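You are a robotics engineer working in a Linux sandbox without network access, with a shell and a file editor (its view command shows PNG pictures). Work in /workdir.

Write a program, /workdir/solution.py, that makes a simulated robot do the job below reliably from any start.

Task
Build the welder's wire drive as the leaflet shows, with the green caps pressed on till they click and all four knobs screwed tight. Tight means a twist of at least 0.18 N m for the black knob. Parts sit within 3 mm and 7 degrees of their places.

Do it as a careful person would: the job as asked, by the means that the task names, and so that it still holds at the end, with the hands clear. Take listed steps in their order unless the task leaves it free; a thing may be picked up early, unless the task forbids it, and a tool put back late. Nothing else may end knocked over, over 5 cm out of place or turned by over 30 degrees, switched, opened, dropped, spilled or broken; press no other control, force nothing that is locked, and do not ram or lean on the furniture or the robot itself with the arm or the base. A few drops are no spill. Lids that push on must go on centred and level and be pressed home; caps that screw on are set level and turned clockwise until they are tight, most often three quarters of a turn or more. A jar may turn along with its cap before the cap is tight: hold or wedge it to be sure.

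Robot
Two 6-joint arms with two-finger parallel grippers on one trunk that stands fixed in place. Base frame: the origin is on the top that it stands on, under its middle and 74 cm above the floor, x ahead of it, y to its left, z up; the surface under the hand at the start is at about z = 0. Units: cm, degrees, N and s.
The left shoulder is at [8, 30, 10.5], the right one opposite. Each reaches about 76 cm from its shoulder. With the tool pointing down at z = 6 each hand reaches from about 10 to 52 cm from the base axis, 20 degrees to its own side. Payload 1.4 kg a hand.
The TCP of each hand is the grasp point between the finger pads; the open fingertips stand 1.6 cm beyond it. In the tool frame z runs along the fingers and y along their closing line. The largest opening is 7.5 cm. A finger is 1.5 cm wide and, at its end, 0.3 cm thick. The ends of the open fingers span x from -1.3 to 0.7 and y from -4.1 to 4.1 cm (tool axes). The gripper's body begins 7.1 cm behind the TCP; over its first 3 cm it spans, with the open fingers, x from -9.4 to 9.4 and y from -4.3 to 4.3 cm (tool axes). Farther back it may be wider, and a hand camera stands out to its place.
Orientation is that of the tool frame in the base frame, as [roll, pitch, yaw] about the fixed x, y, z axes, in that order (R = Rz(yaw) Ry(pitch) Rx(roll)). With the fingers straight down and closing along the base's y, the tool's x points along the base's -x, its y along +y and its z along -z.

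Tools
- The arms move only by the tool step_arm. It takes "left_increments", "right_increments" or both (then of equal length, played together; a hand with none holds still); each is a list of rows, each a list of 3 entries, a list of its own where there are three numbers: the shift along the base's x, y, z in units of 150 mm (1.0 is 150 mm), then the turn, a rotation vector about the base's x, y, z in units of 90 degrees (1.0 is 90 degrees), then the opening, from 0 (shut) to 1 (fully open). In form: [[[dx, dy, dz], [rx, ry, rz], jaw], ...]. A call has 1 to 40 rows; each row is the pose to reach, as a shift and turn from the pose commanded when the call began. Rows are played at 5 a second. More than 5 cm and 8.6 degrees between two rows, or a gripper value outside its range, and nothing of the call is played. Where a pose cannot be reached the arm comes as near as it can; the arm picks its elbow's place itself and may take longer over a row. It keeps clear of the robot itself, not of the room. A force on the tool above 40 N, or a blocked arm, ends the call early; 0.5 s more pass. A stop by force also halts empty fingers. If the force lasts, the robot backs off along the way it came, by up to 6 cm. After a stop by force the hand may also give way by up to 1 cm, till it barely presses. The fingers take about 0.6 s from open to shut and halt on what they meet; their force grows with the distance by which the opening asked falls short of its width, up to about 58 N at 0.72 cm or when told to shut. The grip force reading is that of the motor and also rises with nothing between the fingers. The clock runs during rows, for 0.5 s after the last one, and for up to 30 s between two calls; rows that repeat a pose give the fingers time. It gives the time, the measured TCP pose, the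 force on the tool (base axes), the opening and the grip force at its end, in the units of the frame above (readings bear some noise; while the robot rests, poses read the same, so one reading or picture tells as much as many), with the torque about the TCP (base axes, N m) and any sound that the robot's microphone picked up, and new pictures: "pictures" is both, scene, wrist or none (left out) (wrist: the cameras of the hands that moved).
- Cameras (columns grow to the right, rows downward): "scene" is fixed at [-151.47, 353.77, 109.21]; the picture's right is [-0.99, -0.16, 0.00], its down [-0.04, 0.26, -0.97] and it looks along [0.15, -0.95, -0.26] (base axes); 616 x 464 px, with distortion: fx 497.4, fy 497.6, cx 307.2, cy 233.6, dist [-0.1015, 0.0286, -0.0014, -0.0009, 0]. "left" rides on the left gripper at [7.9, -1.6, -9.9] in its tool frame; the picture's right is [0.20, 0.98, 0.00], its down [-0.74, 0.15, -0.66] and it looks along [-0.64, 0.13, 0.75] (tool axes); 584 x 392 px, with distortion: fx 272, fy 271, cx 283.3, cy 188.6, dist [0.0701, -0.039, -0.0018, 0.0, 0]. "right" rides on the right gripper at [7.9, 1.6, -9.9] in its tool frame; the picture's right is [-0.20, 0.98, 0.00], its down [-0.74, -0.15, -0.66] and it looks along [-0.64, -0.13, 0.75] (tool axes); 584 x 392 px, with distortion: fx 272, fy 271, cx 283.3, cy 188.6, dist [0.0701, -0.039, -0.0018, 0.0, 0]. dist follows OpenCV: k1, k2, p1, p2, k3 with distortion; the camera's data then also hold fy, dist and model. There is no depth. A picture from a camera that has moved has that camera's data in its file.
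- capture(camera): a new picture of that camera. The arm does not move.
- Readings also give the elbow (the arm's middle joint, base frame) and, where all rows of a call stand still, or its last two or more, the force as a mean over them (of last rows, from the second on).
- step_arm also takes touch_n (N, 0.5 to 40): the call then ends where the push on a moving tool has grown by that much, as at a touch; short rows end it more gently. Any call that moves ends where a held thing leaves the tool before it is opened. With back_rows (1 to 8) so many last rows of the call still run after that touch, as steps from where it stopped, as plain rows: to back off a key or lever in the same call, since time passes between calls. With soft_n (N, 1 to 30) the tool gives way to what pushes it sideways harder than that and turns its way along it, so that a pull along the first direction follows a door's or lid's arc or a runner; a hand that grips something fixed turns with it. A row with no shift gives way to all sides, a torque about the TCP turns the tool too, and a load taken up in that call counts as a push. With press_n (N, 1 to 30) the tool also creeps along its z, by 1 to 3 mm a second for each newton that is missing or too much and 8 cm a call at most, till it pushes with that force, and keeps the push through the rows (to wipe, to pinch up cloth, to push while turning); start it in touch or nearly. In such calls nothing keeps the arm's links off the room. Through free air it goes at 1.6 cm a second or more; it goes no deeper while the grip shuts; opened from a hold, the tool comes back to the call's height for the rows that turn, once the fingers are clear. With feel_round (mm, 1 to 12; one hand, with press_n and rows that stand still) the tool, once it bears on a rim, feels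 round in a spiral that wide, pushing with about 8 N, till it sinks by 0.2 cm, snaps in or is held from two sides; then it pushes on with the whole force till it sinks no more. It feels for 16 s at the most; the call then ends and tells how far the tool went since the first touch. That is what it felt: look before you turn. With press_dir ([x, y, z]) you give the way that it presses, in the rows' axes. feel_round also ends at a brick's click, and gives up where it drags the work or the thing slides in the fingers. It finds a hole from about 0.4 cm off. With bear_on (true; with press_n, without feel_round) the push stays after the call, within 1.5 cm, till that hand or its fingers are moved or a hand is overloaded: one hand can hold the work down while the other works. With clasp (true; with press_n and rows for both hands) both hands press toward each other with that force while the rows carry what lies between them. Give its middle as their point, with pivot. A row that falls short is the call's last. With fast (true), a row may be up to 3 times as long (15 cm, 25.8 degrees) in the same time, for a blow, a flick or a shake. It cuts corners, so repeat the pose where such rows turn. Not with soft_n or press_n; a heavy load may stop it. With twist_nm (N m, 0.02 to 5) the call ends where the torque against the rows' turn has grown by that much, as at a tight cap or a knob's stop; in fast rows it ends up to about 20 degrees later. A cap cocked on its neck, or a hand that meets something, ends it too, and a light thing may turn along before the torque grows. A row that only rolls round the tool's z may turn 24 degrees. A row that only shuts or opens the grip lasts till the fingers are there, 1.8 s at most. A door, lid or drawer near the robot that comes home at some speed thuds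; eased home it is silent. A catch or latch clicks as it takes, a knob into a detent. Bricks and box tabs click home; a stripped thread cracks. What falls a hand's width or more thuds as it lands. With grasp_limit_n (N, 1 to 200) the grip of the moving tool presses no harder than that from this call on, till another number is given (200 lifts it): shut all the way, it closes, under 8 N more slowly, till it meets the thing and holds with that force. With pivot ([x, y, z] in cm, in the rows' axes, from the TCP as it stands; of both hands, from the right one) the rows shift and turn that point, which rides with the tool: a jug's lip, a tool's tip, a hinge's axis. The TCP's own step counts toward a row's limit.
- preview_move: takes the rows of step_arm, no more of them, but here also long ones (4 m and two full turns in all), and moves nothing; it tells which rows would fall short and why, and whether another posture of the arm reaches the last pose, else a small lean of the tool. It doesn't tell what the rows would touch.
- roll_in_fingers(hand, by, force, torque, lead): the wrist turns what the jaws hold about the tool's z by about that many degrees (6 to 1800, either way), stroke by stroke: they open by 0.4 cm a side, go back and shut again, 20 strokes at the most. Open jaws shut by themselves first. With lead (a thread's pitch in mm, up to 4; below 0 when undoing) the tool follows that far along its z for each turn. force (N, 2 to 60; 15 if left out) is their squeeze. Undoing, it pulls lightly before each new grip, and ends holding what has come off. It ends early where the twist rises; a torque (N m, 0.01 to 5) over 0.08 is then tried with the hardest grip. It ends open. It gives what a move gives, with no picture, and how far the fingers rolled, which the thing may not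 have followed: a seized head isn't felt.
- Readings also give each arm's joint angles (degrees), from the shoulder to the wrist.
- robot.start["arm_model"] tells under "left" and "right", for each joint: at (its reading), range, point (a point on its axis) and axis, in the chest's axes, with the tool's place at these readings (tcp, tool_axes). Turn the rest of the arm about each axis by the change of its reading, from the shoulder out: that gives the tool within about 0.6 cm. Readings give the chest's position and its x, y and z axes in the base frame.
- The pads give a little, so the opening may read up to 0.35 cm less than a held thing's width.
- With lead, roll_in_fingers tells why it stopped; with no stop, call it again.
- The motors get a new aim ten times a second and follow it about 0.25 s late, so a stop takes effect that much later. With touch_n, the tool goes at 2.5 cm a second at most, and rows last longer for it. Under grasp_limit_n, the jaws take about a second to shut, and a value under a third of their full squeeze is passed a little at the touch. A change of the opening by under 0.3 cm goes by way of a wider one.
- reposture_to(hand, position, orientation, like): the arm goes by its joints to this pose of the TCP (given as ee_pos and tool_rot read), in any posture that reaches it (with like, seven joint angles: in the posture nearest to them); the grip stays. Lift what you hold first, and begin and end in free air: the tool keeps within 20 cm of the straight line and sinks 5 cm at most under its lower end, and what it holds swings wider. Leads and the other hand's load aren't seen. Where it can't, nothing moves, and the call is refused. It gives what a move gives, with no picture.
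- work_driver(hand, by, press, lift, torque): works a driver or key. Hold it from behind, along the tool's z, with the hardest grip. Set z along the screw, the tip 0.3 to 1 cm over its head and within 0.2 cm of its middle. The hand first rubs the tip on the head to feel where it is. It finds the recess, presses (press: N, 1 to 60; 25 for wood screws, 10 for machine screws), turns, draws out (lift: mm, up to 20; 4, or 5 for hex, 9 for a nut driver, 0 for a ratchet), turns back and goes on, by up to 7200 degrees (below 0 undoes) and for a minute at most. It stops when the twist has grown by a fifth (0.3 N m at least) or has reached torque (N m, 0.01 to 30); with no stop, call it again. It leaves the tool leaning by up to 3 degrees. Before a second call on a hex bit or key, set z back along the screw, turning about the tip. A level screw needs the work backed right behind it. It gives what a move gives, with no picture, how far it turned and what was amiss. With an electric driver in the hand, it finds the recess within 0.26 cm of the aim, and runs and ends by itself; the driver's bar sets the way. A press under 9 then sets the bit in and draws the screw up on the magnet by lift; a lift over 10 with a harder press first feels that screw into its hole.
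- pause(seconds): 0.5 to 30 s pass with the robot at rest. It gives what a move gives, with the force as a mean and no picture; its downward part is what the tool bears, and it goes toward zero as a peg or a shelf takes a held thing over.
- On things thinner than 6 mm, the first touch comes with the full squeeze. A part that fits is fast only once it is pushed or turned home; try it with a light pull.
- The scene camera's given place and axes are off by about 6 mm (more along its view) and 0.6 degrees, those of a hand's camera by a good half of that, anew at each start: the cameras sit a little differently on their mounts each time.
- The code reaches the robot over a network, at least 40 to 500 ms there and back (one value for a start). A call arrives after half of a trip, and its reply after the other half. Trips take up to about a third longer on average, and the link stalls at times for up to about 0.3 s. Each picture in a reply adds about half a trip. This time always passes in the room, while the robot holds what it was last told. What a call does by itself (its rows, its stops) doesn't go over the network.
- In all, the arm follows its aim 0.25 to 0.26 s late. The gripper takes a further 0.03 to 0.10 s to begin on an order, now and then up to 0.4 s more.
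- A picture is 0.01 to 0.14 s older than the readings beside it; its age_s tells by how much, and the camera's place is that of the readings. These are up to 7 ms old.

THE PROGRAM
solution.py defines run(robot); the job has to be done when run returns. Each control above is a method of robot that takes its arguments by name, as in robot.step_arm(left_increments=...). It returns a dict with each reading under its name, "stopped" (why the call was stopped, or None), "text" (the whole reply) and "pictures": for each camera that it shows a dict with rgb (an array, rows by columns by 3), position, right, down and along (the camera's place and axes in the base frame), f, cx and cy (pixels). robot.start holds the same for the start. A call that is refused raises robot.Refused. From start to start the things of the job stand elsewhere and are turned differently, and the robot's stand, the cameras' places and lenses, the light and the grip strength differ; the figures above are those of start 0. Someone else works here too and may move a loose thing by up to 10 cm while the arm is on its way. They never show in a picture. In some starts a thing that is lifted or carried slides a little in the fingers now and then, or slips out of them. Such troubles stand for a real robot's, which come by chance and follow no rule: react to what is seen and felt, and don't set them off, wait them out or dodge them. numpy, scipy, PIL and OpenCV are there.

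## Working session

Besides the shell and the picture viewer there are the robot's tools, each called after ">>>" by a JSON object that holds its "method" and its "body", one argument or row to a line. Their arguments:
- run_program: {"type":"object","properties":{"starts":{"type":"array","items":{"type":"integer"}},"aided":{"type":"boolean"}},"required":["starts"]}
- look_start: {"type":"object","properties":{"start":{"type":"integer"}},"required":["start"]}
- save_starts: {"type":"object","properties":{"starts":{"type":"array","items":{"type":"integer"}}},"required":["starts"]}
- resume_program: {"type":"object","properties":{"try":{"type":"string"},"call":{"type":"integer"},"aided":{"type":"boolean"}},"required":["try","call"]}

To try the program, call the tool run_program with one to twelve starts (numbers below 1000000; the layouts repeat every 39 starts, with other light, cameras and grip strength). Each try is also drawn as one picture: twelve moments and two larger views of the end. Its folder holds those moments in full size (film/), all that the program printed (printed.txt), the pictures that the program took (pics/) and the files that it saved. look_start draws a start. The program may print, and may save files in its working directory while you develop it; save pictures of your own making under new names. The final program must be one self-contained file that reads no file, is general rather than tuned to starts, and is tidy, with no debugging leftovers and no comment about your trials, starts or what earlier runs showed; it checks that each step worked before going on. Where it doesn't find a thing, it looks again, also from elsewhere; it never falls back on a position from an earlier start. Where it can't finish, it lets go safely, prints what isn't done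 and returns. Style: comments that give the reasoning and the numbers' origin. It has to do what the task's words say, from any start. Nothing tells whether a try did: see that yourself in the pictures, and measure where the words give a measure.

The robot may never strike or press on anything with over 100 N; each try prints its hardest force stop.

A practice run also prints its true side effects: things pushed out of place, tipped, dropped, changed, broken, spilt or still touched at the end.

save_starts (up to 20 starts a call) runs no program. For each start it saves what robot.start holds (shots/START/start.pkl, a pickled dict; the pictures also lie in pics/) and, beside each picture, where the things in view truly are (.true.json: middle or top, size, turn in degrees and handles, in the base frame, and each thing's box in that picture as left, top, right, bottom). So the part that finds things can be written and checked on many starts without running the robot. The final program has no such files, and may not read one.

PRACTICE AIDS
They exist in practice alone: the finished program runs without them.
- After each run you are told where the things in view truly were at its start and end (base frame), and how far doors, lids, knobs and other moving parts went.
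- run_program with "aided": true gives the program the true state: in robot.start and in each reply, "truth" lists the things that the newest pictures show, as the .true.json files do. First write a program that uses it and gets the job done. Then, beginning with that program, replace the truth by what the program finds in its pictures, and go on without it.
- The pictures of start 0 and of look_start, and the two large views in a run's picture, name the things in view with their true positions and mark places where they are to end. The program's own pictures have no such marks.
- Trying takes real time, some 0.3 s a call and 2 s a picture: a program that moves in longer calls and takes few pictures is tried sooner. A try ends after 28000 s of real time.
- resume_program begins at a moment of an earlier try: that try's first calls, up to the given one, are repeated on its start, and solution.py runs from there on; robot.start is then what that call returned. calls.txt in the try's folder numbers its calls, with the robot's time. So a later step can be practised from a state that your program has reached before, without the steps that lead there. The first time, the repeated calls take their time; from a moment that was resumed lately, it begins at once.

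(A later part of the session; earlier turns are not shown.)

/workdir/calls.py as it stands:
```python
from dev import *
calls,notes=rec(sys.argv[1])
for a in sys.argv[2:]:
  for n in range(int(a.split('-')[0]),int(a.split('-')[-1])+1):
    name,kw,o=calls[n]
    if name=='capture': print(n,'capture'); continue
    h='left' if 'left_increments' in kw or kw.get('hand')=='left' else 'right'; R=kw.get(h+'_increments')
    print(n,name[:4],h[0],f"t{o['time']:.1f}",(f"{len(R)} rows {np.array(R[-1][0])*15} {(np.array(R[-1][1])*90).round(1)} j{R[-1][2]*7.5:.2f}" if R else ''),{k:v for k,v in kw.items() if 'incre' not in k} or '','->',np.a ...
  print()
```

>>> {"method": "run_program", "body": {
  "starts": [146,147,128,130,132,140,143,148,118,120,123,124]
}}

```text
start 146: the program ran to its end; ended at 2003 s after 1219 calls; force stops 0; side effects: none; picture: runs/034_start146/film.png
truly, at the start (base frame, cm): blue pressure arm middle [37.1, -19.1, 2.6], turned -131.0 degrees; red tensioner middle [50.7, -27.9, 0.8], turned -114.0 degrees; black pressure roller middle [55.1, -12.5, 0.6], turned -9.0 degrees; black pressure roller middle [46.2, -62.4, 1.5], turned 142.0 degrees; yellow wire guide middle [41.9, -61.0, 2.3], turned 72.0 degrees; black knob middle [37.8, -26.3, 1.8], turned -62.0 degrees; black knob middle [44.4, -4.3, 0.9], turned 119.0 degrees; black knob middle [46.4, -46.1, 0.9], turned 41.0 degrees; drive parts board middle [34.5, -20.0, 0.5], turned -90.0 degrees; orange spatter blanket middle [24.5, 28.9, 2.3], its own corners [[22.6, 30.0, 0.1], [19.7, 15.6, 2.7], [24.0, 27.9, 6.7], [31.9, 44.5, 0.6]], 24% lying open; wire drive body middle [33.5, -45.0, 4.9], turned -90.0 degrees; blanket weight middle [32.4, 48.5, 2.3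], turned -90.0 degrees; contact tip box middle [53.5, 10.0, 1.4], turned -90.0 degrees; red blanket tray middle [58.0, 45.0, 1.5], turned -90.0 degrees; blanket weight middle [25.1, 49.3, 2.3], turned -90.0 degrees; leaflet middle [62.5, -46.5, 13.3], turned -89.0 degrees
truly, at the end (base frame, cm): orange spatter blanket middle [24.5, 28.9, 2.3], its own corners [[22.6, 30.0, 0.1], [19.7, 15.6, 2.7], [24.0, 27.9, 6.7], [31.9, 44.5, 0.6]], 24% lying open; wire drive body middle [33.4, -45.0, 4.9], turned -90.0 degrees; blanket weight middle [32.4, 48.5, 2.3], turned -90.0 degrees; drive parts board middle [34.5, -20.0, 0.5], turned -90.0 degrees; blanket weight middle [25.1, 49.3, 2.3], turned -90.0 degrees
ALL DONE

start 147: the program ran to its end; ended at 954 s after 577 calls; force stops 0; side effects: none; picture: runs/034_start147/film.png
truly, at the start (base frame, cm): white drive gear middle [24.6, -12.8, 1.5], turned 151.0 degrees; blue pressure arm middle [33.4, 6.8, 1.7], turned 78.0 degrees; yellow wire guide middle [51.0, -1.5, 0.6], turned 76.0 degrees; white drive gear middle [38.1, -72.2, 1.2], turned 175.0 degrees; grooved steel roller middle [51.7, -66.4, 0.6], turned 31.0 degrees; blue pressure arm middle [11.7, -64.7, 1.7], turned 73.0 degrees; red tensioner middle [13.2, -56.4, 1.0], turned -74.0 degrees; black pressure roller middle [36.4, -58.4, 1.5], turned -163.0 degrees; yellow wire guide middle [19.1, -40.4, 1.4], turned -25.0 degrees; orange middle guide middle [35.6, -54.0, 2.3], turned -162.0 degrees; green axle cap middle [11.5, -39.8, 0.7], turned 28.0 degrees; black knob middle [46.1, -63.2, 1.8], turned 77.0 degrees; black knob middle [41.5, -50.9, 1.8], turned 14.0 degrees; contact tip box middle [53.5, 20.0,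 1.4], turned -90.0 degrees; orange spatter blanket middle [24.5, 38.9, 2.3], its own corners [[22.6, 40.0, 0.1], [19.7, 25.6, 2.7], [24.0, 37.9, 6.7], [31.9, 54.5, 0.6]], 24% lying open; drive parts board middle [34.5, -60.0, 0.5], turned -90.0 degrees
truly, at the end (base frame, cm): blue pressure arm middle [34.4, -29.0, 7.9], turned -122.0 degrees; orange spatter blanket middle [24.5, 38.9, 2.3], its own corners [[22.6, 40.0, 0.1], [19.7, 25.6, 2.7], [24.0, 37.9, 6.7], [31.9, 54.5, 0.6]], 24% lying open; wire drive body middle [33.5, -35.0, 4.9], turned -90.0 degrees
EXC dev limit

start 128: the program ran to its end; ended at 1018 s after 549 calls; force stops 0; side effects: none; picture: runs/034_start128/film.png
truly, at the start (base frame, cm): white drive gear middle [30.3, 7.0, 0.6], turned 93.0 degrees; grooved steel roller middle [38.4, -14.6, 1.5], turned 119.0 degrees; blue pressure arm middle [39.2, 3.8, 2.2], turned 79.0 degrees; red tensioner middle [23.4, 4.8, 1.0], turned -5.0 degrees; white drive gear middle [9.6, -55.0, 0.6], turned 56.0 degrees; blue pressure arm middle [47.6, -51.2, 2.6], turned -173.0 degrees; brass pinion middle [24.1, -4.6, 2.1], turned 87.0 degrees; black knob middle [52.2, -2.1, 0.9], turned -42.0 degrees; black knob middle [41.9, -61.5, 1.8], turned -52.0 degrees; wire drive body middle [33.5, -35.0, 4.9], turned -90.0 degrees; contact tip box middle [53.5, 20.0, 1.4], turned -90.0 degrees; orange spatter blanket middle [24.5, 38.9, 2.3], its own corners [[22.6, 40.0, 0.1], [19.7, 25.6, 2.7], [24.0, 37.9, 6.7], [31.9, 54.5, 0.6]], 24% lying open; leaflet middle [62.5, -35.0, 13.3], turned -90.0 degrees; drive parts board middle [34.5, -10.0, 0.5], turned -90.0 degrees; gas nozzle box middle [61.5, 20.0, 1.8], turned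 -90.0 degrees; blanket weight middle [32.4, 58.5, 2.3], turned -90.0 degrees
truly, at the end (base frame, cm): brass pinion middle [26.7, -35.0, 7.4], turned -16.0 degrees; wire drive body middle [33.5, -35.0, 4.9], turned -90.0 degrees; leaflet middle [62.5, -35.0, 13.3], turned -90.0 degrees; orange spatter blanket middle [24.5, 38.9, 2.3], its own corners [[22.6, 40.0, 0.1], [19.7, 25.6, 2.7], [24.0, 37.9, 6.7], [31.9, 54.5, 0.6]], 24% lying open; drive parts board middle [34.5, -10.0, 0.5], turned -90.0 degrees
truly, parts that move: brown carton back wall turns from 90 (shut) to 0 (open) degrees: 178 at the start, 178 to 178 on the way, 178 at the end; brown carton back bottom flap turns from 90 (shut) to 0 (open) degrees: 0 at the start, 0 to 0 on the way, 0 at the end; brown carton left bottom flap turns from 90 (shut) to 0 (open) degrees: 0 at the start, 0 to 0 on the way, 0 at the end; brown carton front bottom flap turns from 90 (shut) to 0 (open) degrees: 0 at the start, 0 to 0 on the way, 0 at the end; brown carton left top flap turns from 90 (shut) to 0 (open) degrees: 0 at the start, 0 to 0 on the way, 0 at the end; brown carton left wall turns from 90 (shut) to 0 (open) degrees: 2 at the start, 2 to 2 on the way, 2 at the end; brown carton back top flap turns from 90 (shut) to 0 (open) degrees: 0 at the start, 0 to 0 on the way, 0 at the end
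EXC the roller gives too much trouble

start 130: the program ran to its end; ended at 2200 s after 1093 calls; force stops 0; side effects: none; picture: runs/034_start130/film.png
truly, at the start (base frame, cm): white drive gear middle [46.5, 27.8, 1.5], turned -118.0 degrees; grooved steel roller middle [47.6, 17.5, 1.1], turned 20.0 degrees; blue pressure arm middle [27.2, 49.9, 1.7], turned -177.0 degrees; red tensioner middle [39.3, -30.9, 1.9], turned -138.0 degrees; black pressure roller middle [33.0, -31.9, 1.3], turned -43.0 degrees; brass pinion middle [46.3, 45.3, 1.2], turned 71.0 degrees; black knob middle [35.0, 34.4, 1.8], turned 123.0 degrees; black knob middle [47.9, 11.5, 0.9], turned -38.0 degrees; drive parts board middle [34.5, 30.0, 0.5], turned -90.0 degrees; drive parts board middle [33.5, -20.5, 0.5], turned -92.0 degrees; red tape gun middle [50.9, -45.0, 2.9], turned 0.0 degrees; wire drive body middle [33.5, 5.0, 4.9], turned -90.0 degrees; leaflet middle [61.9, 7.9, 13.3], turned -91.0 degrees; contact tip box middle [53.5, 60.0, 1.4], turned -90.0 degrees; gas nozzle box middle [61.5, 60.0, 1.8], turned -90.0 degrees; drive roller box middle [69.5, 60.0, 1.6], turned -90.0 degrees
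truly, at the end (base frame, cm): black knob middle [47.9, 11.5, 0.9], turned -38.0 degrees; drive parts board middle [34.5, 30.0, 0.5], turned -90.0 degrees; drive parts board middle [33.5, -20.5, 0.5], turned -92.0 degrees
EXC the steel gives too much trouble

start 132: the program ran to its end; ended at 3334 s after 1726 calls; force stops 0; side effects: none; picture: runs/034_start132/film.png
truly, at the start (base frame, cm): white drive gear middle [38.8, 24.7, 0.6], turned -42.0 degrees; yellow wire guide middle [54.2, 15.3, 1.4], turned 68.0 degrees; blue pressure arm middle [43.1, -40.6, 2.6], turned 9.0 degrees; black pressure roller middle [29.0, -49.4, 1.5], turned -172.0 degrees; brass pinion middle [23.3, 27.3, 1.2], turned -162.0 degrees; orange middle guide middle [45.6, -36.1, 2.3], turned -138.0 degrees; green axle cap middle [51.6, 26.5, 0.7], turned 178.0 degrees; black knob middle [35.8, -30.6, 1.8], turned -159.0 degrees; black knob middle [50.5, -32.1, 1.4], turned -94.0 degrees; drive parts board middle [34.5, -40.0, 0.5], turned -90.0 degrees; wire drive body middle [33.5, -15.0, 4.9], turned -90.0 degrees; contact tip box middle [53.5, 40.0, 1.4], turned -90.0 degrees; drive parts board middle [34.5, 10.0, 0.5], turned -90.0 degrees; gas nozzle box middle [61.5, 40.0, 1.8], turned -90.0 degrees; leaflet middle [62.5, -15.0, 13.3], turned -90.0 degrees; drive roller box middle [69.5, 40.0, 1.6], turned -90.0 degrees
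truly, at the end (base frame, cm): wire drive body middle [33.4, -15.0, 4.9], turned -90.0 degrees; drive parts board middle [34.5, -40.0, 0.5], turned -90.0 degrees; leaflet middle [62.5, -15.0, 13.3], turned -90.0 degrees
truly, parts that move: brown carton left bottom flap turns from 90 (shut) to 0 (open) degrees: 0 at the start, 0 to 0 on the way, 0 at the end; brown carton back bottom flap turns from 90 (shut) to 0 (open) degrees: 0 at the start, 0 to 0 on the way, 0 at the end
EXC dev limit

start 140: the program ran to its end; ended at 673 s after 640 calls; force stops 0; side effects: none; picture: runs/034_start140/film.png
truly, at the start (base frame, cm): red tensioner middle [32.0, -26.7, 1.9], turned 69.0 degrees; blue pressure arm middle [58.5, -72.1, 1.7], turned -123.0 degrees; black knob middle [48.2, -37.0, 0.9], turned -169.0 degrees; black knob middle [47.0, -25.8, 1.8], turned 174.0 degrees; black knob middle [47.8, -53.1, 0.9], turned -131.0 degrees; drive parts board middle [34.5, -20.0, 0.5], turned -90.0 degrees; orange spatter blanket middle [24.5, 28.9, 2.3], its own corners [[22.6, 30.0, 0.1], [19.7, 15.6, 2.7], [24.0, 27.9, 6.7], [31.9, 44.5, 0.6]], 24% lying open; wire drive body middle [33.5, -45.0, 4.9], turned -90.0 degrees; blanket weight middle [32.4, 48.5, 2.3], turned -90.0 degrees; leaflet middle [61.6, -43.1, 13.3], turned -89.0 degrees; contact tip box middle [53.5, 10.0, 1.4], turned -90.0 degrees; red blanket tray middle [58.0, 45.0, 1.5], turned -90.0 degrees; blanket weight middle [25.1, 49.3, 2.3], turned -90.0 degrees; blanket weight middle [17.9, 48.5, 2.3], turned -90.0 degrees; gas nozzle box middle [61.5, 10.0, 1.8], turned -90.0 degrees; weight rack middle [21.5, 57.5, 0.9], turned -90.0 degrees
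truly, at the end (base frame, cm): wire drive body middle [33.5, -45.0, 4.9], turned -90.0 degrees; orange spatter blanket middle [24.5, 28.9, 2.3], its own corners [[22.6, 30.0, 0.1], [19.7, 15.6, 2.7], [24.0, 27.9, 6.7], [31.9, 44.5, 0.6]], 24% lying open; drive parts board middle [34.5, -20.0, 0.5], turned -90.0 degrees; leaflet middle [61.8, -42.7, 13.3], turned -89.0 degrees; blanket weight middle [32.4, 48.5, 2.3], turned -90.0 degrees
truly, parts that move: brown carton back bottom flap turns from 90 (shut) to 0 (open) degrees: 0 at the start, 0 to 0 on the way, 0 at the end
EXC dev limit

start 143: the program ran to its end; ended at 2011 s after 1121 calls; force stops 0; side effects: none; picture: runs/034_start143/film.png
truly, at the start (base frame, cm): white drive gear middle [24.0, 26.6, 0.6], turned 117.0 degrees; grooved steel roller middle [52.2, 18.0, 0.6], turned 100.0 degrees; white drive gear middle [22.9, -52.9, 1.1], turned 63.0 degrees; grooved steel roller middle [34.1, -42.3, 1.5], turned -116.0 degrees; blue pressure arm middle [44.0, -42.8, 2.6], turned 167.0 degrees; black pressure roller middle [32.9, -34.4, 1.5], turned 140.0 degrees; yellow wire guide middle [51.4, -52.1, 1.4], turned -130.0 degrees; orange middle guide middle [36.2, -52.9, 0.6], turned 3.0 degrees; black knob middle [44.4, 6.3, 1.8], turned -136.0 degrees; green axle cap middle [31.0, -49.6, 1.6], turned -135.0 degrees; black knob middle [21.2, -45.5, 1.8], turned -12.0 degrees; drive parts board middle [34.5, -40.0, 0.5], turned -90.0 degrees; contact tip box middle [53.5, 40.0, 1.4], turned -90.0 degrees; drive parts board middle [34.5, 10.0, 0.5], turned -90.0 degrees; gas nozzle box middle [61.5, 40.0, 1.8], turned -90.0 degrees; wire drive body middle [33.5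, -15.0, 4.9], turned -90.0 degrees
truly, at the end (base frame, cm): blue pressure arm middle [34.4, -9.0, 7.9], turned -120.0 degrees; black pressure roller middle [33.0, -11.5, 8.0], turned -152.0 degrees; white drive gear middle [29.3, -11.4, 6.8], turned -135.0 degrees; yellow wire guide middle [31.2, -7.4, 7.6], turned -88.0 degrees; wire drive body middle [33.5, -15.0, 4.9], turned -90.0 degrees; drive parts board middle [34.5, -40.0, 0.5], turned -90.0 degrees
truly, parts that move: brown carton back bottom flap turns from 90 (shut) to 0 (open) degrees: 0 at the start, 0 to 0 on the way, 0 at the end; brown carton left bottom flap turns from 90 (shut) to 0 (open) degrees: 0 at the start, 0 to 0 on the way, 0 at the end
ALL DONE

start 148: the program ran to its end; ended at 2048 s after 1403 calls; force stops 0; side effects: none; picture: runs/034_start148/film.png
truly, at the start (base frame, cm): grooved steel roller middle [39.2, 36.9, 0.6], turned -168.0 degrees; red tensioner middle [50.7, 33.9, 1.0], turned 50.0 degrees; yellow wire guide middle [38.1, 28.4, 2.3], turned 81.0 degrees; grooved steel roller middle [47.3, -11.6, 0.6], turned 71.0 degrees; blue pressure arm middle [41.3, -22.9, 2.6], turned 46.0 degrees; red tensioner middle [38.9, -40.6, 1.9], turned -55.0 degrees; black pressure roller middle [49.4, -23.7, 1.2], turned 74.0 degrees; orange middle guide middle [51.6, -30.1, 1.4], turned -91.0 degrees; green axle cap middle [44.7, 32.4, 0.7], turned -79.0 degrees; black knob middle [40.5, 10.9, 1.8], turned 28.0 degrees; black knob middle [44.9, -38.4, 1.8], turned 178.0 degrees; black knob middle [52.0, -35.6, 0.9], turned -40.0 degrees; drive parts board middle [34.5, -30.0, 0.5], turned -90.0 degrees; drive parts board middle [34.5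, 20.0, 0.5], turned -90.0 degrees; contact tip box middle [53.5, 50.0, 1.4], turned -90.0 degrees; wire drive body middle [33.5, -5.0, 4.9], turned -90.0 degrees
truly, at the end (base frame, cm): grooved steel roller middle [29.4, -1.4, 8.0], turned 87.0 degrees; blue pressure arm middle [34.4, 1.0, 7.9], turned -120.0 degrees; red tensioner middle [36.9, -1.4, 7.2], turned -90.0 degrees; yellow wire guide middle [31.2, 2.6, 7.6], turned -91.0 degrees; white drive gear middle [29.4, -1.4, 6.8], turned -135.0 degrees; black pressure roller middle [33.0, -1.6, 8.0], turned 80.0 degrees; green axle cap middle [33.0, -1.5, 9.4], turned -33.0 degrees; black knob middle [29.3, -1.4, 9.6], turned -31.0 degrees; black knob middle [35.8, 3.2, 9.5], turned -110.0 degrees; drive parts board middle [34.5, -30.0, 0.5], turned -90.0 degrees; drive parts board middle [34.5, 20.0, 0.5], turned -90.0 degrees
truly, parts that move: brown carton left bottom flap turns from 90 (shut) to 0 (open) degrees: 0 at the start, 0 to 0 on the way, 0 at the end; brown carton back bottom flap turns from 90 (shut) to 0 (open) degrees: 0 at the start, 0 to 0 on the way, 0 at the end
ALL DONE

start 118: the program ran to its end; ended at 1855 s after 1040 calls; force stops 0; side effects: none; picture: runs/034_start118/film.png
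truly, at the start (base frame, cm): white drive gear middle [17.1, 44.1, 0.6], turned 146.0 degrees; grooved steel roller middle [43.7, 46.7, 0.6], turned -70.0 degrees; blue pressure arm middle [29.1, 43.0, 2.2], turned -85.0 degrees; red tensioner middle [32.7, 28.9, 1.9], turned -5.0 degrees; black pressure roller middle [34.8, 46.5, 0.6], turned 143.0 degrees; yellow wire guide middle [50.7, 29.9, 0.6], turned 87.0 degrees; grooved steel roller middle [32.8, -23.7, 1.5], turned 18.0 degrees; red tensioner middle [44.4, -34.8, 1.0], turned 113.0 degrees; yellow wire guide middle [51.6, -33.5, 1.4], turned 177.0 degrees; brass pinion middle [46.4, 10.3, 1.2], turned 179.0 degrees; green axle cap middle [39.6, 21.5, 1.6], turned -122.0 degrees; black knob middle [50.9, 36.9, 1.3], turned -88.0 degrees; black knob middle [47.7, 4.1, 0.9], turned -48.0 degrees; green axle cap middle [32.6, -30.9, 1.6], turned 165.0 degrees; black knob middle [39.8, -18.8, 1.8], turned 116.0 degrees; drive parts board middle [34.5, 30.0, 0.5], turned -90.0 degrees
truly, at the end (base frame, cm): black knob middle [35.7, -3.2, 9.5], turned -78.0 degrees; drive parts board middle [34.5, 30.0, 0.5], turned -90.0 degrees; drive parts board middle [34.5, -20.0, 0.5], turned -90.0 degrees
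truly, parts that move: brown carton left wall turns from 90 (shut) to 0 (open) degrees: 2 at the start, 2 to 2 on the way, 2 at the end; brown carton left bottom flap turns from 90 (shut) to 0 (open) degrees: 0 at the start, 0 to 0 on the way, 0 at the end; brown carton left top flap turns from 90 (shut) to 0 (open) degrees: 0 at the start, 0 to 0 on the way, 0 at the end; brown carton back top flap turns from 90 (shut) to 0 (open) degrees: 0 at the start, 0 to 0 on the way, 0 at the end; brown carton back wall turns from 90 (shut) to 0 (open) degrees: 178 at the start, 178 to 178 on the way, 178 at the end; brown carton back bottom flap turns from 90 (shut) to 0 (open) degrees: 0 at the start, 0 to 0 on the way, 0 at the end
ALL DONE

start 120: the program ran to its end; ended at 1824 s after 1148 calls; force stops 0; side effects: none; picture: runs/034_start120/film.png
truly, at the start (base frame, cm): blue pressure arm middle [48.9, -8.7, 1.7], turned -94.0 degrees; red tensioner middle [41.4, 12.0, 1.9], turned 159.0 degrees; blue pressure arm middle [43.6, -51.3, 2.3], turned -60.0 degrees; black pressure roller middle [52.1, -54.7, 0.6], turned 34.0 degrees; brass pinion middle [17.6, 7.2, 1.2], turned 58.0 degrees; orange middle guide middle [46.8, -22.0, 1.4], turned -37.0 degrees; black knob middle [47.5, 13.0, 1.8], turned -42.0 degrees; green axle cap middle [30.9, -41.2, 1.6], turned 117.0 degrees; black knob middle [48.4, -17.0, 0.9], turned -117.0 degrees; drive parts board middle [34.1, -39.3, 0.5], turned -85.0 degrees; wire drive body middle [33.5, -15.0, 4.9], turned -90.0 degrees; contact tip box middle [53.5, 40.0, 1.4], turned -90.0 degrees; drive parts board middle [34.5, 10.0, 0.5], turned -90.0 degrees; gas nozzle box middle [61.5, 40.0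, 1.8], turned -90.0 degrees; leaflet middle [62.5, -15.0, 13.3], turned -90.0 degrees; drive roller box middle [69.5, 40.0, 1.6], turned -90.0 degrees
truly, at the end (base frame, cm): grooved steel roller middle [29.2, -11.4, 8.0], turned 153.0 degrees; blue pressure arm middle [34.4, -9.0, 7.9], turned -120.0 degrees; red tensioner middle [36.8, -11.4, 7.2], turned -89.0 degrees; black pressure roller middle [33.0, -18.5, 8.0], turned -71.0 degrees; white drive gear middle [29.3, -11.3, 6.8], turned 165.0 degrees; grooved steel roller middle [29.3, -18.7, 8.0], turned 4.0 degrees; black pressure roller middle [33.0, -11.4, 8.0], turned 80.0 degrees; yellow wire guide middle [31.2, -7.4, 7.6], turned -89.0 degrees; brass pinion middle [26.8, -15.0, 7.4], turned 24.0 degrees; green axle cap middle [32.9, -11.5, 9.4], turned -14.0 degrees; black knob middle [29.3, -11.4, 9.6], turned -120.0 degrees; black knob middle [35.7, -6.8, 9.5], turned -82.0 degrees; green axle cap middle [32.9, -18.5, 9.5], turned 175.0 degrees; black knob middle [35.7, -23.2, 9.5], turned 169.0 degrees; black knob middle [29.3, -18.6, 9.6], turned 164.0 degrees; wire drive body middle [33.4, -15.0, 4.9], turned -90.0 degrees
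truly, parts that move: brown carton back top flap turns from 90 (shut) to 0 (open) degrees: 0 at the start, 0 to 0 on the way, 0 at the end; brown carton back wall turns from 90 (shut) to 0 (open) degrees: 178 at the start, 178 to 178 on the way, 178 at the end; brown carton left top flap turns from 90 (shut) to 0 (open) degrees: 0 at the start, 0 to 0 on the way, 0 at the end; brown carton left wall turns from 90 (shut) to 0 (open) degrees: 2 at the start, 2 to 2 on the way, 2 at the end; brown carton back bottom flap turns from 90 (shut) to 0 (open) degrees: 0 at the start, 0 to 0 on the way, 0 at the end; brown carton left bottom flap turns from 90 (shut) to 0 (open) degrees: 0 at the start, 0 to 0 on the way, 0 at the end
ALL DONE

start 123: the program ran to its end; ended at 1764 s after 946 calls; force stops 0; side effects: none; picture: runs/034_start123/film.png
truly, at the start (base frame, cm): white drive gear middle [32.3, 25.1, 1.5], turned -127.0 degrees; grooved steel roller middle [34.0, 46.6, 0.6], turned 93.0 degrees; blue pressure arm middle [52.3, 28.6, 1.7], turned 37.0 degrees; yellow wire guide middle [39.0, 34.3, 2.3], turned 118.0 degrees; grooved steel roller middle [38.6, -22.5, 1.5], turned 101.0 degrees; blue pressure arm middle [46.6, -16.2, 2.6], turned 76.0 degrees; black pressure roller middle [54.1, -26.9, 0.6], turned 49.0 degrees; green axle cap middle [46.3, -28.3, 1.6], turned -90.0 degrees; black knob middle [44.8, -35.1, 0.9], turned -148.0 degrees; drive parts board middle [34.5, 30.0, 0.5], turned -90.0 degrees; drive parts board middle [34.5, -20.0, 0.5], turned -90.0 degrees; red tape gun middle [50.9, -45.0, 2.9], turned 0.0 degrees; wire drive body middle [33.5, 5.0, 4.9], turned -90.0 degrees; contact tip box middle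 [53.5, 60.0, 1.4], turned -90.0 degrees; leaflet middle [62.3, 2.3, 13.3], turned -89.0 degrees; gas nozzle box middle [61.5, 60.0, 1.8], turned -90.0 degrees
truly, at the end (base frame, cm): white drive gear middle [29.3, 8.6, 6.8], turned 135.0 degrees; grooved steel roller middle [29.3, 8.6, 8.0], turned -19.0 degrees; blue pressure arm middle [34.2, 11.0, 7.9], turned -124.0 degrees; red tensioner middle [36.8, 8.6, 7.2], turned -90.0 degrees; black pressure roller middle [32.6, 8.6, 8.0], turned -45.0 degrees; yellow wire guide middle [31.1, 12.6, 7.6], turned -90.0 degrees; white drive gear middle [29.2, 1.4, 6.8], turned 16.0 degrees; grooved steel roller middle [29.2, 1.4, 8.0], turned 156.0 degrees; blue pressure arm middle [34.4, -1.0, 7.9], turned 121.0 degrees; red tensioner middle [36.8, 1.4, 7.2], turned -91.0 degrees; black pressure roller middle [33.0, 1.5, 8.0], turned 63.0 degrees; yellow wire guide middle [31.1, -2.6, 7.6], turned 90.0 degrees; brass pinion middle [26.7, 4.9, 7.4], turned -27.0 degrees; orange middle guide middle [31.2, 5.0, 7.6], turned 91.0 degrees; green axle cap middle [32.6, 8.6, 9.4], turned 21.0 degrees; black knob middle [29.3, 1.4, 9.6], turned 44.0 degrees
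truly, parts that move: brown carton left bottom flap turns from 90 (shut) to 0 (open) degrees: 0 at the start, 0 to 0 on the way, 0 at the end; brown carton back bottom flap turns from 90 (shut) to 0 (open) degrees: 0 at the start, 0 to 0 on the way, 0 at the end
ALL DONE

start 124: the program ran to its end; ended at 2554 s after 1801 calls; force stops 0; side effects: none; picture: runs/034_start124/film.png
truly, at the start (base frame, cm): white drive gear middle [28.0, 11.9, 1.5], turned 178.0 degrees; grooved steel roller middle [31.0, 37.4, 0.6], turned -123.0 degrees; blue pressure arm middle [42.3, 11.1, 2.6], turned -107.0 degrees; red tensioner middle [21.8, 36.4, 1.0], turned 103.0 degrees; black pressure roller middle [35.6, 21.7, 1.5], turned -161.0 degrees; white drive gear middle [37.6, -30.4, 1.5], turned 83.0 degrees; blue pressure arm middle [29.6, -39.4, 2.6], turned -77.0 degrees; red tensioner middle [42.1, -45.2, 1.0], turned 108.0 degrees; black pressure roller middle [29.1, -46.8, 0.6], turned -99.0 degrees; brass pinion middle [39.8, 30.5, 2.1], turned -13.0 degrees; orange middle guide middle [49.4, -23.6, 0.6], turned 94.0 degrees; black knob middle [34.6, -36.1, 1.8], turned 73.0 degrees; drive parts board middle [34.1, -29.1, 0.5], turned -89.0 degrees; drive parts board middle [34.5, 20.0, 0.5], turned -90.0 degrees; contact tip box middle [53.5, 50.0, 1.4], turned -90.0 degrees; wire drive body middle [33.5, -5.0, 4.9], turned -90.0 degrees
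truly, at the end (base frame, cm): white drive gear middle [29.3, -1.4, 6.8], turned -180.0 degrees; grooved steel roller middle [29.3, -1.4, 8.0], turned 114.0 degrees; blue pressure arm middle [34.3, 1.0, 7.9], turned -120.0 degrees; red tensioner middle [36.9, -1.4, 7.2], turned -90.0 degrees; black pressure roller middle [32.9, -1.6, 8.0], turned -149.0 degrees; yellow wire guide middle [31.1, 2.6, 7.6], turned -90.0 degrees; brass pinion middle [26.7, -5.0, 7.4], turned -78.0 degrees; orange middle guide middle [31.2, -5.0, 7.6], turned -89.0 degrees; black knob middle [35.7, 3.2, 9.5], turned 42.0 degrees; black knob middle [29.3, -1.4, 9.6], turned -149.0 degrees; green axle cap middle [32.9, -1.5, 9.4], turned -123.0 degrees; drive parts board middle [34.0, -29.0, 0.5], turned -89.0 degrees; drive parts board middle [34.7, 20.1, 0.5], turned -90.0 degrees
ALL DONE
```

```bash
cd /workdir && cat tr.sh && ./tr.sh '034*'
```

```text
#!/bin/sh
for f in runs/$1/log.txt; do echo "== $f" | sed 's/runs.//;s/.log.txt//' | tr '\n' ' '; grep -E "TROUBLE|BODY MOVED|LOST|COCKED| comb " $f | grep -v "if s.last" | awk '{n=$1; $1=$2=$3=""; sub(/TROUBLE /,""); gsub(/ the /," "); gsub(/^ +/,""); s=substr($0,1,52); if(s==p){c++} else {if(c>1)printf "x%d",c; printf " | %s:%s",n,s; c=1}; p=s} END{if(c>1)printf "x%d",c; print ""}'; done
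== 034_start118 
== 034_start120  | 214:tensioner is not where it was | 386:left arm was stopped on its way: stopped in row 22 ( | 387:LOST steel [17.9 -3.95 3.6 ]
== 034_start123  | 356:orange is not where it was
== 034_start124  | 351:orange is not where it was | 364:fingers missed orangex2 | 398:orange is not where it was | 475:steel looks different each timex8
== 034_start128  | 368:roller is not where it was | 377:fingers missed rollerx3 | 400:roller is not where it was | 485:fingers missed rollerx4 | 520:roller is not where it was | 528:roller looks different each time | 536:roller is not where it was | 536:no roller can be foundx4
== 034_start130  | 368:left arm was stopped on its way: stopped in row 10 ( | 369:LOST steel [31.18 9.73 11.73] | 496:no steel can be foundx4
== 034_start132  | 183:arm is not where it was | 255:there is no way to take tensioner | 260:fingers missed tensioner | 261:right arm was stopped on its way: stopped in row 9 ( | 937:knob does not go in | 982:knob does not sit right | 984:knob is not where it was | 1242:no knob can be foundx2
== 034_start140  | 128:arm is not where it was | 166:fingers missed armx10 | 280:arm is not where it was | 295:fingers missed armx3 | 327:arm is not where it was | 346:fingers missed arm
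== 034_start143  | 146:arm is not in fingers as it should be | 147:LOST arm [ 43.31 -43.02 6.52]
== 034_start146  | 536:fingers missed capx12
== 034_start147  | 175:arm is not where it was | 358:fingers missed yellowx11 | 497:yellow is not where it was | 513:fingers missed yellow | 517:yellow is not where it was | 528:fingers missed yellowx2
== 034_start148  | 130:right arm was stopped on its way: stopped in row 10  | 131:LOST arm [ 38.2 -13.93 14.3 ] | 574:fingers missed cap
```

```bash
cd /workdir && awk '$1>=345 && $1<=400' runs/034_start147/log.txt | cut -c1-200; echo; awk '$1>=120 && $1<=200' runs/034_start140/log.txt | cut -c1-200; echo;  awk '$1>=525 && $1<=570' runs/034_start146/log.txt | cut -c1-200; cat see.py where.py
```

```text
346 592s c70 approach yellow [48.44 -0.13  0.67] 1 right cost 24.1 lean 38 score 4.1 [0.51 0.36] True 
355 604s c70   at grasp [-0.22  0.1  -0.2 ]
358 610s c70 TROUBLE the fingers missed the yellow
358 610s c71 STATE 610.0 call 370
360 616s c72 approach yellow [47.21  1.51  0.65] 1 right cost 24.2 lean 38 score 9.1 [ 1.78 36.32] True 
362 620s c73 approach yellow [47.06  1.03  0.7 ] 1 right cost 23.4 lean 30 score 5.8 [0.51 2.64] True 
369 630s c73   at grasp [ 0.03  0.16 -0.29]
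372 635s c73 TROUBLE the fingers missed the yellow
372 635s c73 STATE 635.2 call 384
374 638s c75 approach yellow [47.14  1.67  0.65] 1 right cost 28.2 lean 30 score 9.3 [ 0.67 30.9 ] True 
376 642s c77 approach yellow [47.53  1.89  0.71] 1 right cost 25.3 lean 30 score 10.2 [0.44 0.51] True 
385 655s c77   at grasp [-0.21  0.01 -0.29]
387 658s c77 TROUBLE the fingers missed the yellow
387 658s c77 STATE 658.1 call 399
387 658s c77 search yellow
391 670s c81 approach yellow [47.13  1.62  0.66] 1 right cost 24.5 lean 142 score 4.9 [  3.54 180.  ] True 
393 673s c82 approach yellow [46.53  1.34  0.64] 1 right cost 30.2 lean 30 score 7.9 [0.66 0.07] True 

120 219s c33   down -0.40 [ 0.01 -0.02 -0.05] [-1.3, 1.0, 4.2]
121 219s c33   hold w 2.11 sup 0.56 0.56 [-0.   -0.01  0.01] [ 0.04 -0.17  0.1 ]
121 219s c33   body sup 0.58 [-0.06 -0.04 -0.03] [-0.04 -0.09  0.02]
121 219s c34   part [ 0.04  0.04 -0.06] tilt 0.5 
126 225s c34   body sup 0.61 [ 0.03 -0.01  0.05] [-0.09  0.06  0.07]
126 225s c34   RESULT arm sup 0.64 off 0.03 turn 1.2 
126 225s c34 STATE 225.1 call 126
128 234s c37 TROUBLE the arm is not where it was
128 234s c37 STATE 233.8 call 128
128 234s c37 search arm
130 239s c38 search arm
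132 247s c39 search arm
134 254s c40 search arm
136 262s c41 search arm
139 273s c41 search arm
141 277s c42 search arm
143 283s c44 search arm
145 290s c45 search arm
147 295s c46 search arm
151 309s c49 approach arm [ 57.77 -71.47   1.52] 0 right cost 15.7 lean 53 score 12.3 [1.36 0.67] True 
153 312s c50 approach arm [ 58.06 -71.68   1.48] 0 right cost 13.1 lean 45 score 17.0 [0.36 0.18] True 
163 324s c50   at grasp [-0.28 -0.03 -0.04]
166 328s c50 TROUBLE the fingers missed the arm
166 328s c51 STATE 328.4 call 177
168 334s c54 approach arm [ 57.26 -72.05   1.51] 0 right cost 17.7 lean 52 score 16.5 [0.89 0.55] True 
172 340s c54   at grasp [-0.08 -0.02  0.04]
175 344s c54 TROUBLE the fingers missed the arm
175 344s c54 STATE 344.3 call 200
177 349s c57 approach arm [ 57.43 -71.96   1.6 ] 0 right cost 13.2 lean 45 score 6.3 [0.2 5.9] True 
185 359s c57   at grasp [ 0.14 -0.04  0.1 ]
188 364s c57 TROUBLE the fingers missed the arm
188 364s c57 STATE 363.8 call 221
188 364s c57 search arm
190 368s c59 search arm
194 382s c62 approach arm [ 58.26 -71.28   1.51] 0 right cost 18.1 lean 53 score 10.2 [1.01 0.24] True 
196 386s c64 approach arm [ 58.32 -71.67   1.49] 0 right cost 17.9 lean 45 score 15.3 [0.39 0.34] True 

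526 762s c88   body sup 0.46 [ 0.01 -0.01  0.04] [ 0.27  0.28 -0.1 ]
526 762s c88   carrier sup 0.65 len 396 [-0.05  0.22 -0.01]
526 762s c88   RESULT cap sup 0.77 off 0.08 turn 0.5 
526 762s c88 STATE 761.7 call 541
528 768s c91 approach cap [ 44.03 -85.05   0.66] 2 right cost 12.4 lean 50 score 9.5 [0.23 2.12] False 
534 775s c91   at grasp [-0.35  0.33 -0.24]
536 778s c91 TROUBLE the fingers missed the cap
536 778s c91 STATE 777.5 call 552
538 782s c94 approach cap [ 44.16 -85.19   0.67] 2 right cost 16.2 lean 50 score 14.0 [0.2  2.35] False 
541 786s c94   at grasp [-1.12  0.77 -0.66]
543 788s c94 TROUBLE the fingers missed the cap
543 788s c94 STATE 788.5 call 561
545 793s c97 approach cap [ 44.25 -85.05   0.67] 2 right cost 21.3 lean 50 score 12.8 [0.19 1.54] False 
550 799s c97   at grasp [-0.35  0.32 -0.09]
552 801s c97 TROUBLE the fingers missed the cap
552 801s c97 STATE 801.1 call 572
552 801s c97 search cap
556 810s c100 approach cap [ 44.26 -84.78   0.65] 2 right cost 24.4 lean 50 score 7.4 [0.19 1.51] False 
561 816s c100   at grasp [-0.45  0.18 -0.13]
563 819s c100 TROUBLE the fingers missed the cap
563 819s c100 STATE 818.9 call 585
565 823s c103 approach cap [ 44.27 -85.09   0.68] 2 right cost 29.0 lean 50 score 14.1 [0.31 0.38] False 
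570 829s c103   at grasp [-0.3   0.29 -0.18]
"""see.py run n1 n2 ... : pictures (nearest at/after call n) with overlays; z suffix zooms on the fingertips"""
from dev import *
run=sys.argv[1]; calls,notes=rec(run); ims=[]; zoom=False
for a in sys.argv[2:]:
    if a=='z': zoom=True; continue
    ns=range(int(a.split('-')[0]),int(a.split('-')[-1])+1) if '-' in a else [next(i for i in range(int(a),len(calls)) if calls[i][0]=='capture')]
    for n in ns:
        if n>=len(calls) or calls[n][0]!='capture': continue
        p=pic_of(calls[n]); N={t:d for _,t,d in notes if isinstance(d,dict) and d.get('n')==n}; items=[]; cam=np.eye(4)
        if 'sight' in N:
            d=N['sight']; cam=d['camera']; B=[(SHAPES[k],T,-.03) for k,T in d['built']]+[(gripper(round(d['w'],1),MIR[d['h']]),cam@inv(d['mount']),0)]
            if d['held'] is not None: items.append((SHAPES[d['seat'][0]],d['held'],B[-1:],(255,0,255))); B.append((SHAPES[d['seat'][0]],d['held'],0))
            else: items.append((SHAPES[d['seat'][0]],d['seat'][1],B,(0,255,255)))
            items.append((BODY,d['body'],B,(0,255,0)))
        elif 'notice' in N:
            d=N['notice']; cam=d['camera']; items=[(SHAPES[x[0]],x[1],[],(255,0,255)) for x in d['loose']]+[(SHAPES[x[0]],x[1],[],(0,255,255)) for x in d['built']]
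        elif 'hold' in N:
            d=N['hold']; cam=d['mount']; items=[(SHAPES[d['kind']],d['T'],[(gripper(round(d['w'],1),MIR[d['h']]),np.eye(4),0)],(255,0,255))]
        if os.environ.get('RAW'): items=[]
        im=draw(View(p,cam),p['rgb'],items,2 if zoom else 1,(170,50,400,270) if zoom else None,.8); cv2.putText(im,str(n),(3,16),0,.6,(0,255,255),2); ims.append(im)
if os.path.exists('pics/m.png'): os.remove('pics/m.png')
mont(ims,'pics/m.png',min(4 if zoom else 3,len(ims)),1,False)
"""where.py run x y z [from] : crops of a true place in all noticed pictures"""
from dev import *
run=sys.argv[1]; P=np.array(sys.argv[2:5],float); calls,notes=rec(run); TB=true_body(calls); ims=[]
for _,tag,d in notes:
    if tag!='notice' or d['n']<int((sys.argv[5:]or[0])[0]): continue
    p=pic_of(calls[d['n']]); v=View(p,d['camera']); pt=apply(d['body']@inv(TB),P)
    if v.shows(pt[None],[(gripper(round(d['w'],1),MIR[d['h']]),d['camera']@inv(d['mount']),0)])[0] and norm(pt-v.eye)<50:
        ims.append((norm(pt-v.eye),crop(v,p,pt,float(os.environ.get("CM",4)),[(SHAPES[x[0]],x[1],[],(255,0,255)) for x in d['loose']],200,f"{d['n']} d{norm(pt-v.eye):.0f}")))
if os.path.exists('pics/m.png'): os.remove('pics/m.png')
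mont([i for _,i in sorted(ims,key=lambda x:x[0])[:16]],'pics/m.png',8,1,False)
```

```bash
cd /workdir && python calls.py 034_start147 346-372; python see.py 034_start147 346 360 362 374 376 391
```

```text
346 capture
347 step r t594.8 4 rows [ 2.02 -0.45 -2.11] [0.3 0.2 0.4] j5.50  -> [51.4  -2.78  1.79] [-172.7   30.5  170.7] w 5.52 0.0 F [-1.5, -0.2, 0.0] [-0.03, 0.01, -0.04] 
348 step r t596.0 2 rows [ 0.13 -0.18 -0.23] [-0.5 -0.3 -0. ] j5.50  -> [51.51 -2.86  1.34] [-172.3   30.5  170.9] w 5.52 0.0 F [-1.0, -0.7, 0.2] [-0.01, 0.01, -0.01] 
349 step r t597.1 2 rows [ 0.02 -0.1   0.22] [-0.1 -0.3 -0. ] j5.50  -> [51.54 -2.96  1.31] [-172.    30.9  170.9] w 5.52 0.1 F [-0.5, 0.2, 0.1] [-0.04, 0.04, 0.0] 
350 step r t598.3 2 rows [-0.01  0.    0.25] [0.2 0.  0.1] j5.50  -> [51.51 -2.96  1.35] [-172.    30.9  171. ] w 5.52 0.1 F [0.4, 1.0, -0.5] [0.05, -0.01, -0.02] 
351 step r t599.7 3 rows [ 0.89  0.03 -1.68] [ 0.6  0.6 -0.1] j5.50  -> [52.33 -2.96  0.43] [-172.6   30.7  170.8] w 5.52 0.0 F [-1.8, -1.9, 0.0] [-0.04, 0.04, -0.02] 
352 step r t600.8 2 rows [ 0.22 -0.23 -0.32] [-0.2 -0.  -0.1] j5.50  -> [52.68 -3.06  0.37] [-172.9   30.8  170.6] w 5.52 0.1 F [-2.2, -0.7, 1.0] [-0.01, -0.08, -0.02] 
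353 step r t602.0 2 rows [-0.13 -0.13 -0.26] [-0.5  0.1 -0. ] j5.50  -> [52.63 -3.1   0.36] [-172.9   30.9  170.6] w 5.52 0.0 F [0.4, 1.0, 3.0] [0.06, -0.03, 0.03] 
354 step r t603.1 2 rows [-0.08 -0.09 -0.25] [-0.5  0.2 -0. ] j5.50  -> [52.64 -3.09  0.38] [-172.8   30.8  170.7] w 5.52 0.1 F [-0.7, 0.3, 3.6] [0.14, -0.02, -0.01] 
355 step r t604.3 2 rows [-0.09 -0.1  -0.27] [-0.4  0.1 -0.1] j5.50  -> [52.64 -3.1   0.38] [-172.5   31.   170.9] w 5.5 0.0 F [-2.0, -0.2, 3.4] [0.18, -0.05, 0.02] 
356 step r t606.9 1 rows [0. 0. 0.] [-0. -0. -0.] j0.00 {'grasp_limit_n': 40} -> [53.17 -3.01  0.27] [-172.7   32.4  170.6] w 0.0 0.1 F [-1.1, -0.1, 0.6] [0.01, -0.02, -0.02] 
357 step r t608.0 1 rows [0. 0. 0.] [-0. -0. -0.] j5.50  -> [52.6  -4.29  0.54] [-169.1   31.8  172.2] w 5.46 0.0 F [-2.8, -2.9, 3.7] [0.04, -0.17, 0.01] 
358 step r t610.0 6 rows [-2.5   1.15  4.72] [ 1.2 -0.7  0.1] j5.50  -> [50.17 -2.51  3.31] [-171.9   30.9  171.1] w 5.48 0.1 F [1.6, 1.0, -0.4] [-0.03, -0.02, 0.04] 
359 step r t615.5 18 rows [ 1.23 -3.52  0.15] [15.1  6.8 88.8] j3.50  -> [51.28 -5.93  4.3 ] [ 170.5   32.6 -108.8] w 3.49 0.1 F [1.7, 0.3, 0.8] [-0.03, 0.04, -0.01] 
360 capture
361 step r t620.2 12 rows [-2.22  3.82 -0.18] [-15.6   1.7 -52.2] j5.50  -> [48.81 -2.21  4.36] [-179.6   20.5 -156.8] w 5.48 0.0 F [1.3, 0.2, 0.1] [-0.01, 0.04, -0.01] 
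362 capture
363 step r t623.0 4 rows [ 1.06  0.02 -2.3 ] [0.5 0.3 2.6] j5.50  -> [49.75 -2.08  1.71] [ 179.8   20.1 -154.5] w 5.48 0.1 F [-3.2, -1.4, -0.5] [-0.01, -0.03, -0.01] 
364 step r t624.2 2 rows [ 0.52 -0.13  0.07] [-0.3 -0.9  0.1] j5.50  -> [50.41 -2.09  1.83] [-179.8   20.9 -154.1] w 5.48 0.0 F [2.6, 2.0, 0.8] [-0.05, 0.01, -0.03] 
365 step r t625.5 3 rows [ 0.28  0.49 -1.64] [ 0.4  0.9 -0.1] j5.50  -> [50.76 -1.74  0.48] [-179.9   20.1 -154.3] w 5.48 0.1 F [-2.1, -1.6, 1.6] [0.03, -0.03, 0.03] 
366 step r t626.7 2 rows [ 0.31 -0.1  -0.27] [-0.1 -0.8  0. ] j5.50  -> [50.77 -1.79  0.47] [-179.9   20.3 -154.2] w 5.48 0.1 F [-1.3, 0.4, 2.9] [-0.03, -0.02, -0.02] 
367 step r t627.8 2 rows [ 0.3  -0.05 -0.25] [-0.1 -0.6 -0.1] j5.50  -> [50.79 -1.79  0.44] [-179.9   20.5 -154.2] w 5.48 0.1 F [-2.6, -1.1, 3.7] [-0.11, -0.01, -0.08] 
368 step r t629.0 2 rows [ 0.28 -0.05 -0.23] [-0.2 -0.4 -0.1] j5.50  -> [50.82 -1.8   0.41] [-179.6   20.8 -153.9] w 5.48 0.3 F [-3.9, -1.5, 4.2] [0.09, 0.06, 0.05] 
369 step r t630.1 2 rows [ 0.25 -0.05 -0.2 ] [-0.1 -0.  -0.3] j5.50  -> [50.85 -1.77  0.47] [-179.7   20.5 -153.8] w 5.48 0.1 F [-5.4, -1.1, 4.3] [0.15, -0.01, 0.08] 
370 step r t632.1 1 rows [0. 0. 0.] [ 0. -0. -0.] j0.00 {'grasp_limit_n': 40} -> [51.91 -1.55  0.33] [-179.5   22.5 -154.2] w 2.73 36.3 F [-1.8, -0.1, 2.8] [0.01, 0.08, 0.04] 
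371 step r t633.2 1 rows [0. 0. 0.] [ 0. -0. -0.] j5.50  -> [52.21 -2.2   0.36] [-178.3   22.9 -154.4] w 5.52 0.0 F [-1.0, -0.8, 3.3] [-0.01, 0.02, 0.0] 
372 step r t635.2 6 rows [-3.13 -0.65  4.87] [0.5 1.9 0.5] j5.50  -> [48.78 -2.87  3.4 ] [-179.9   19.9 -154.4] w 5.52 0.0 F [-5.9, -4.0, -1.9] [0.02, -0.05, 0.04] 
```

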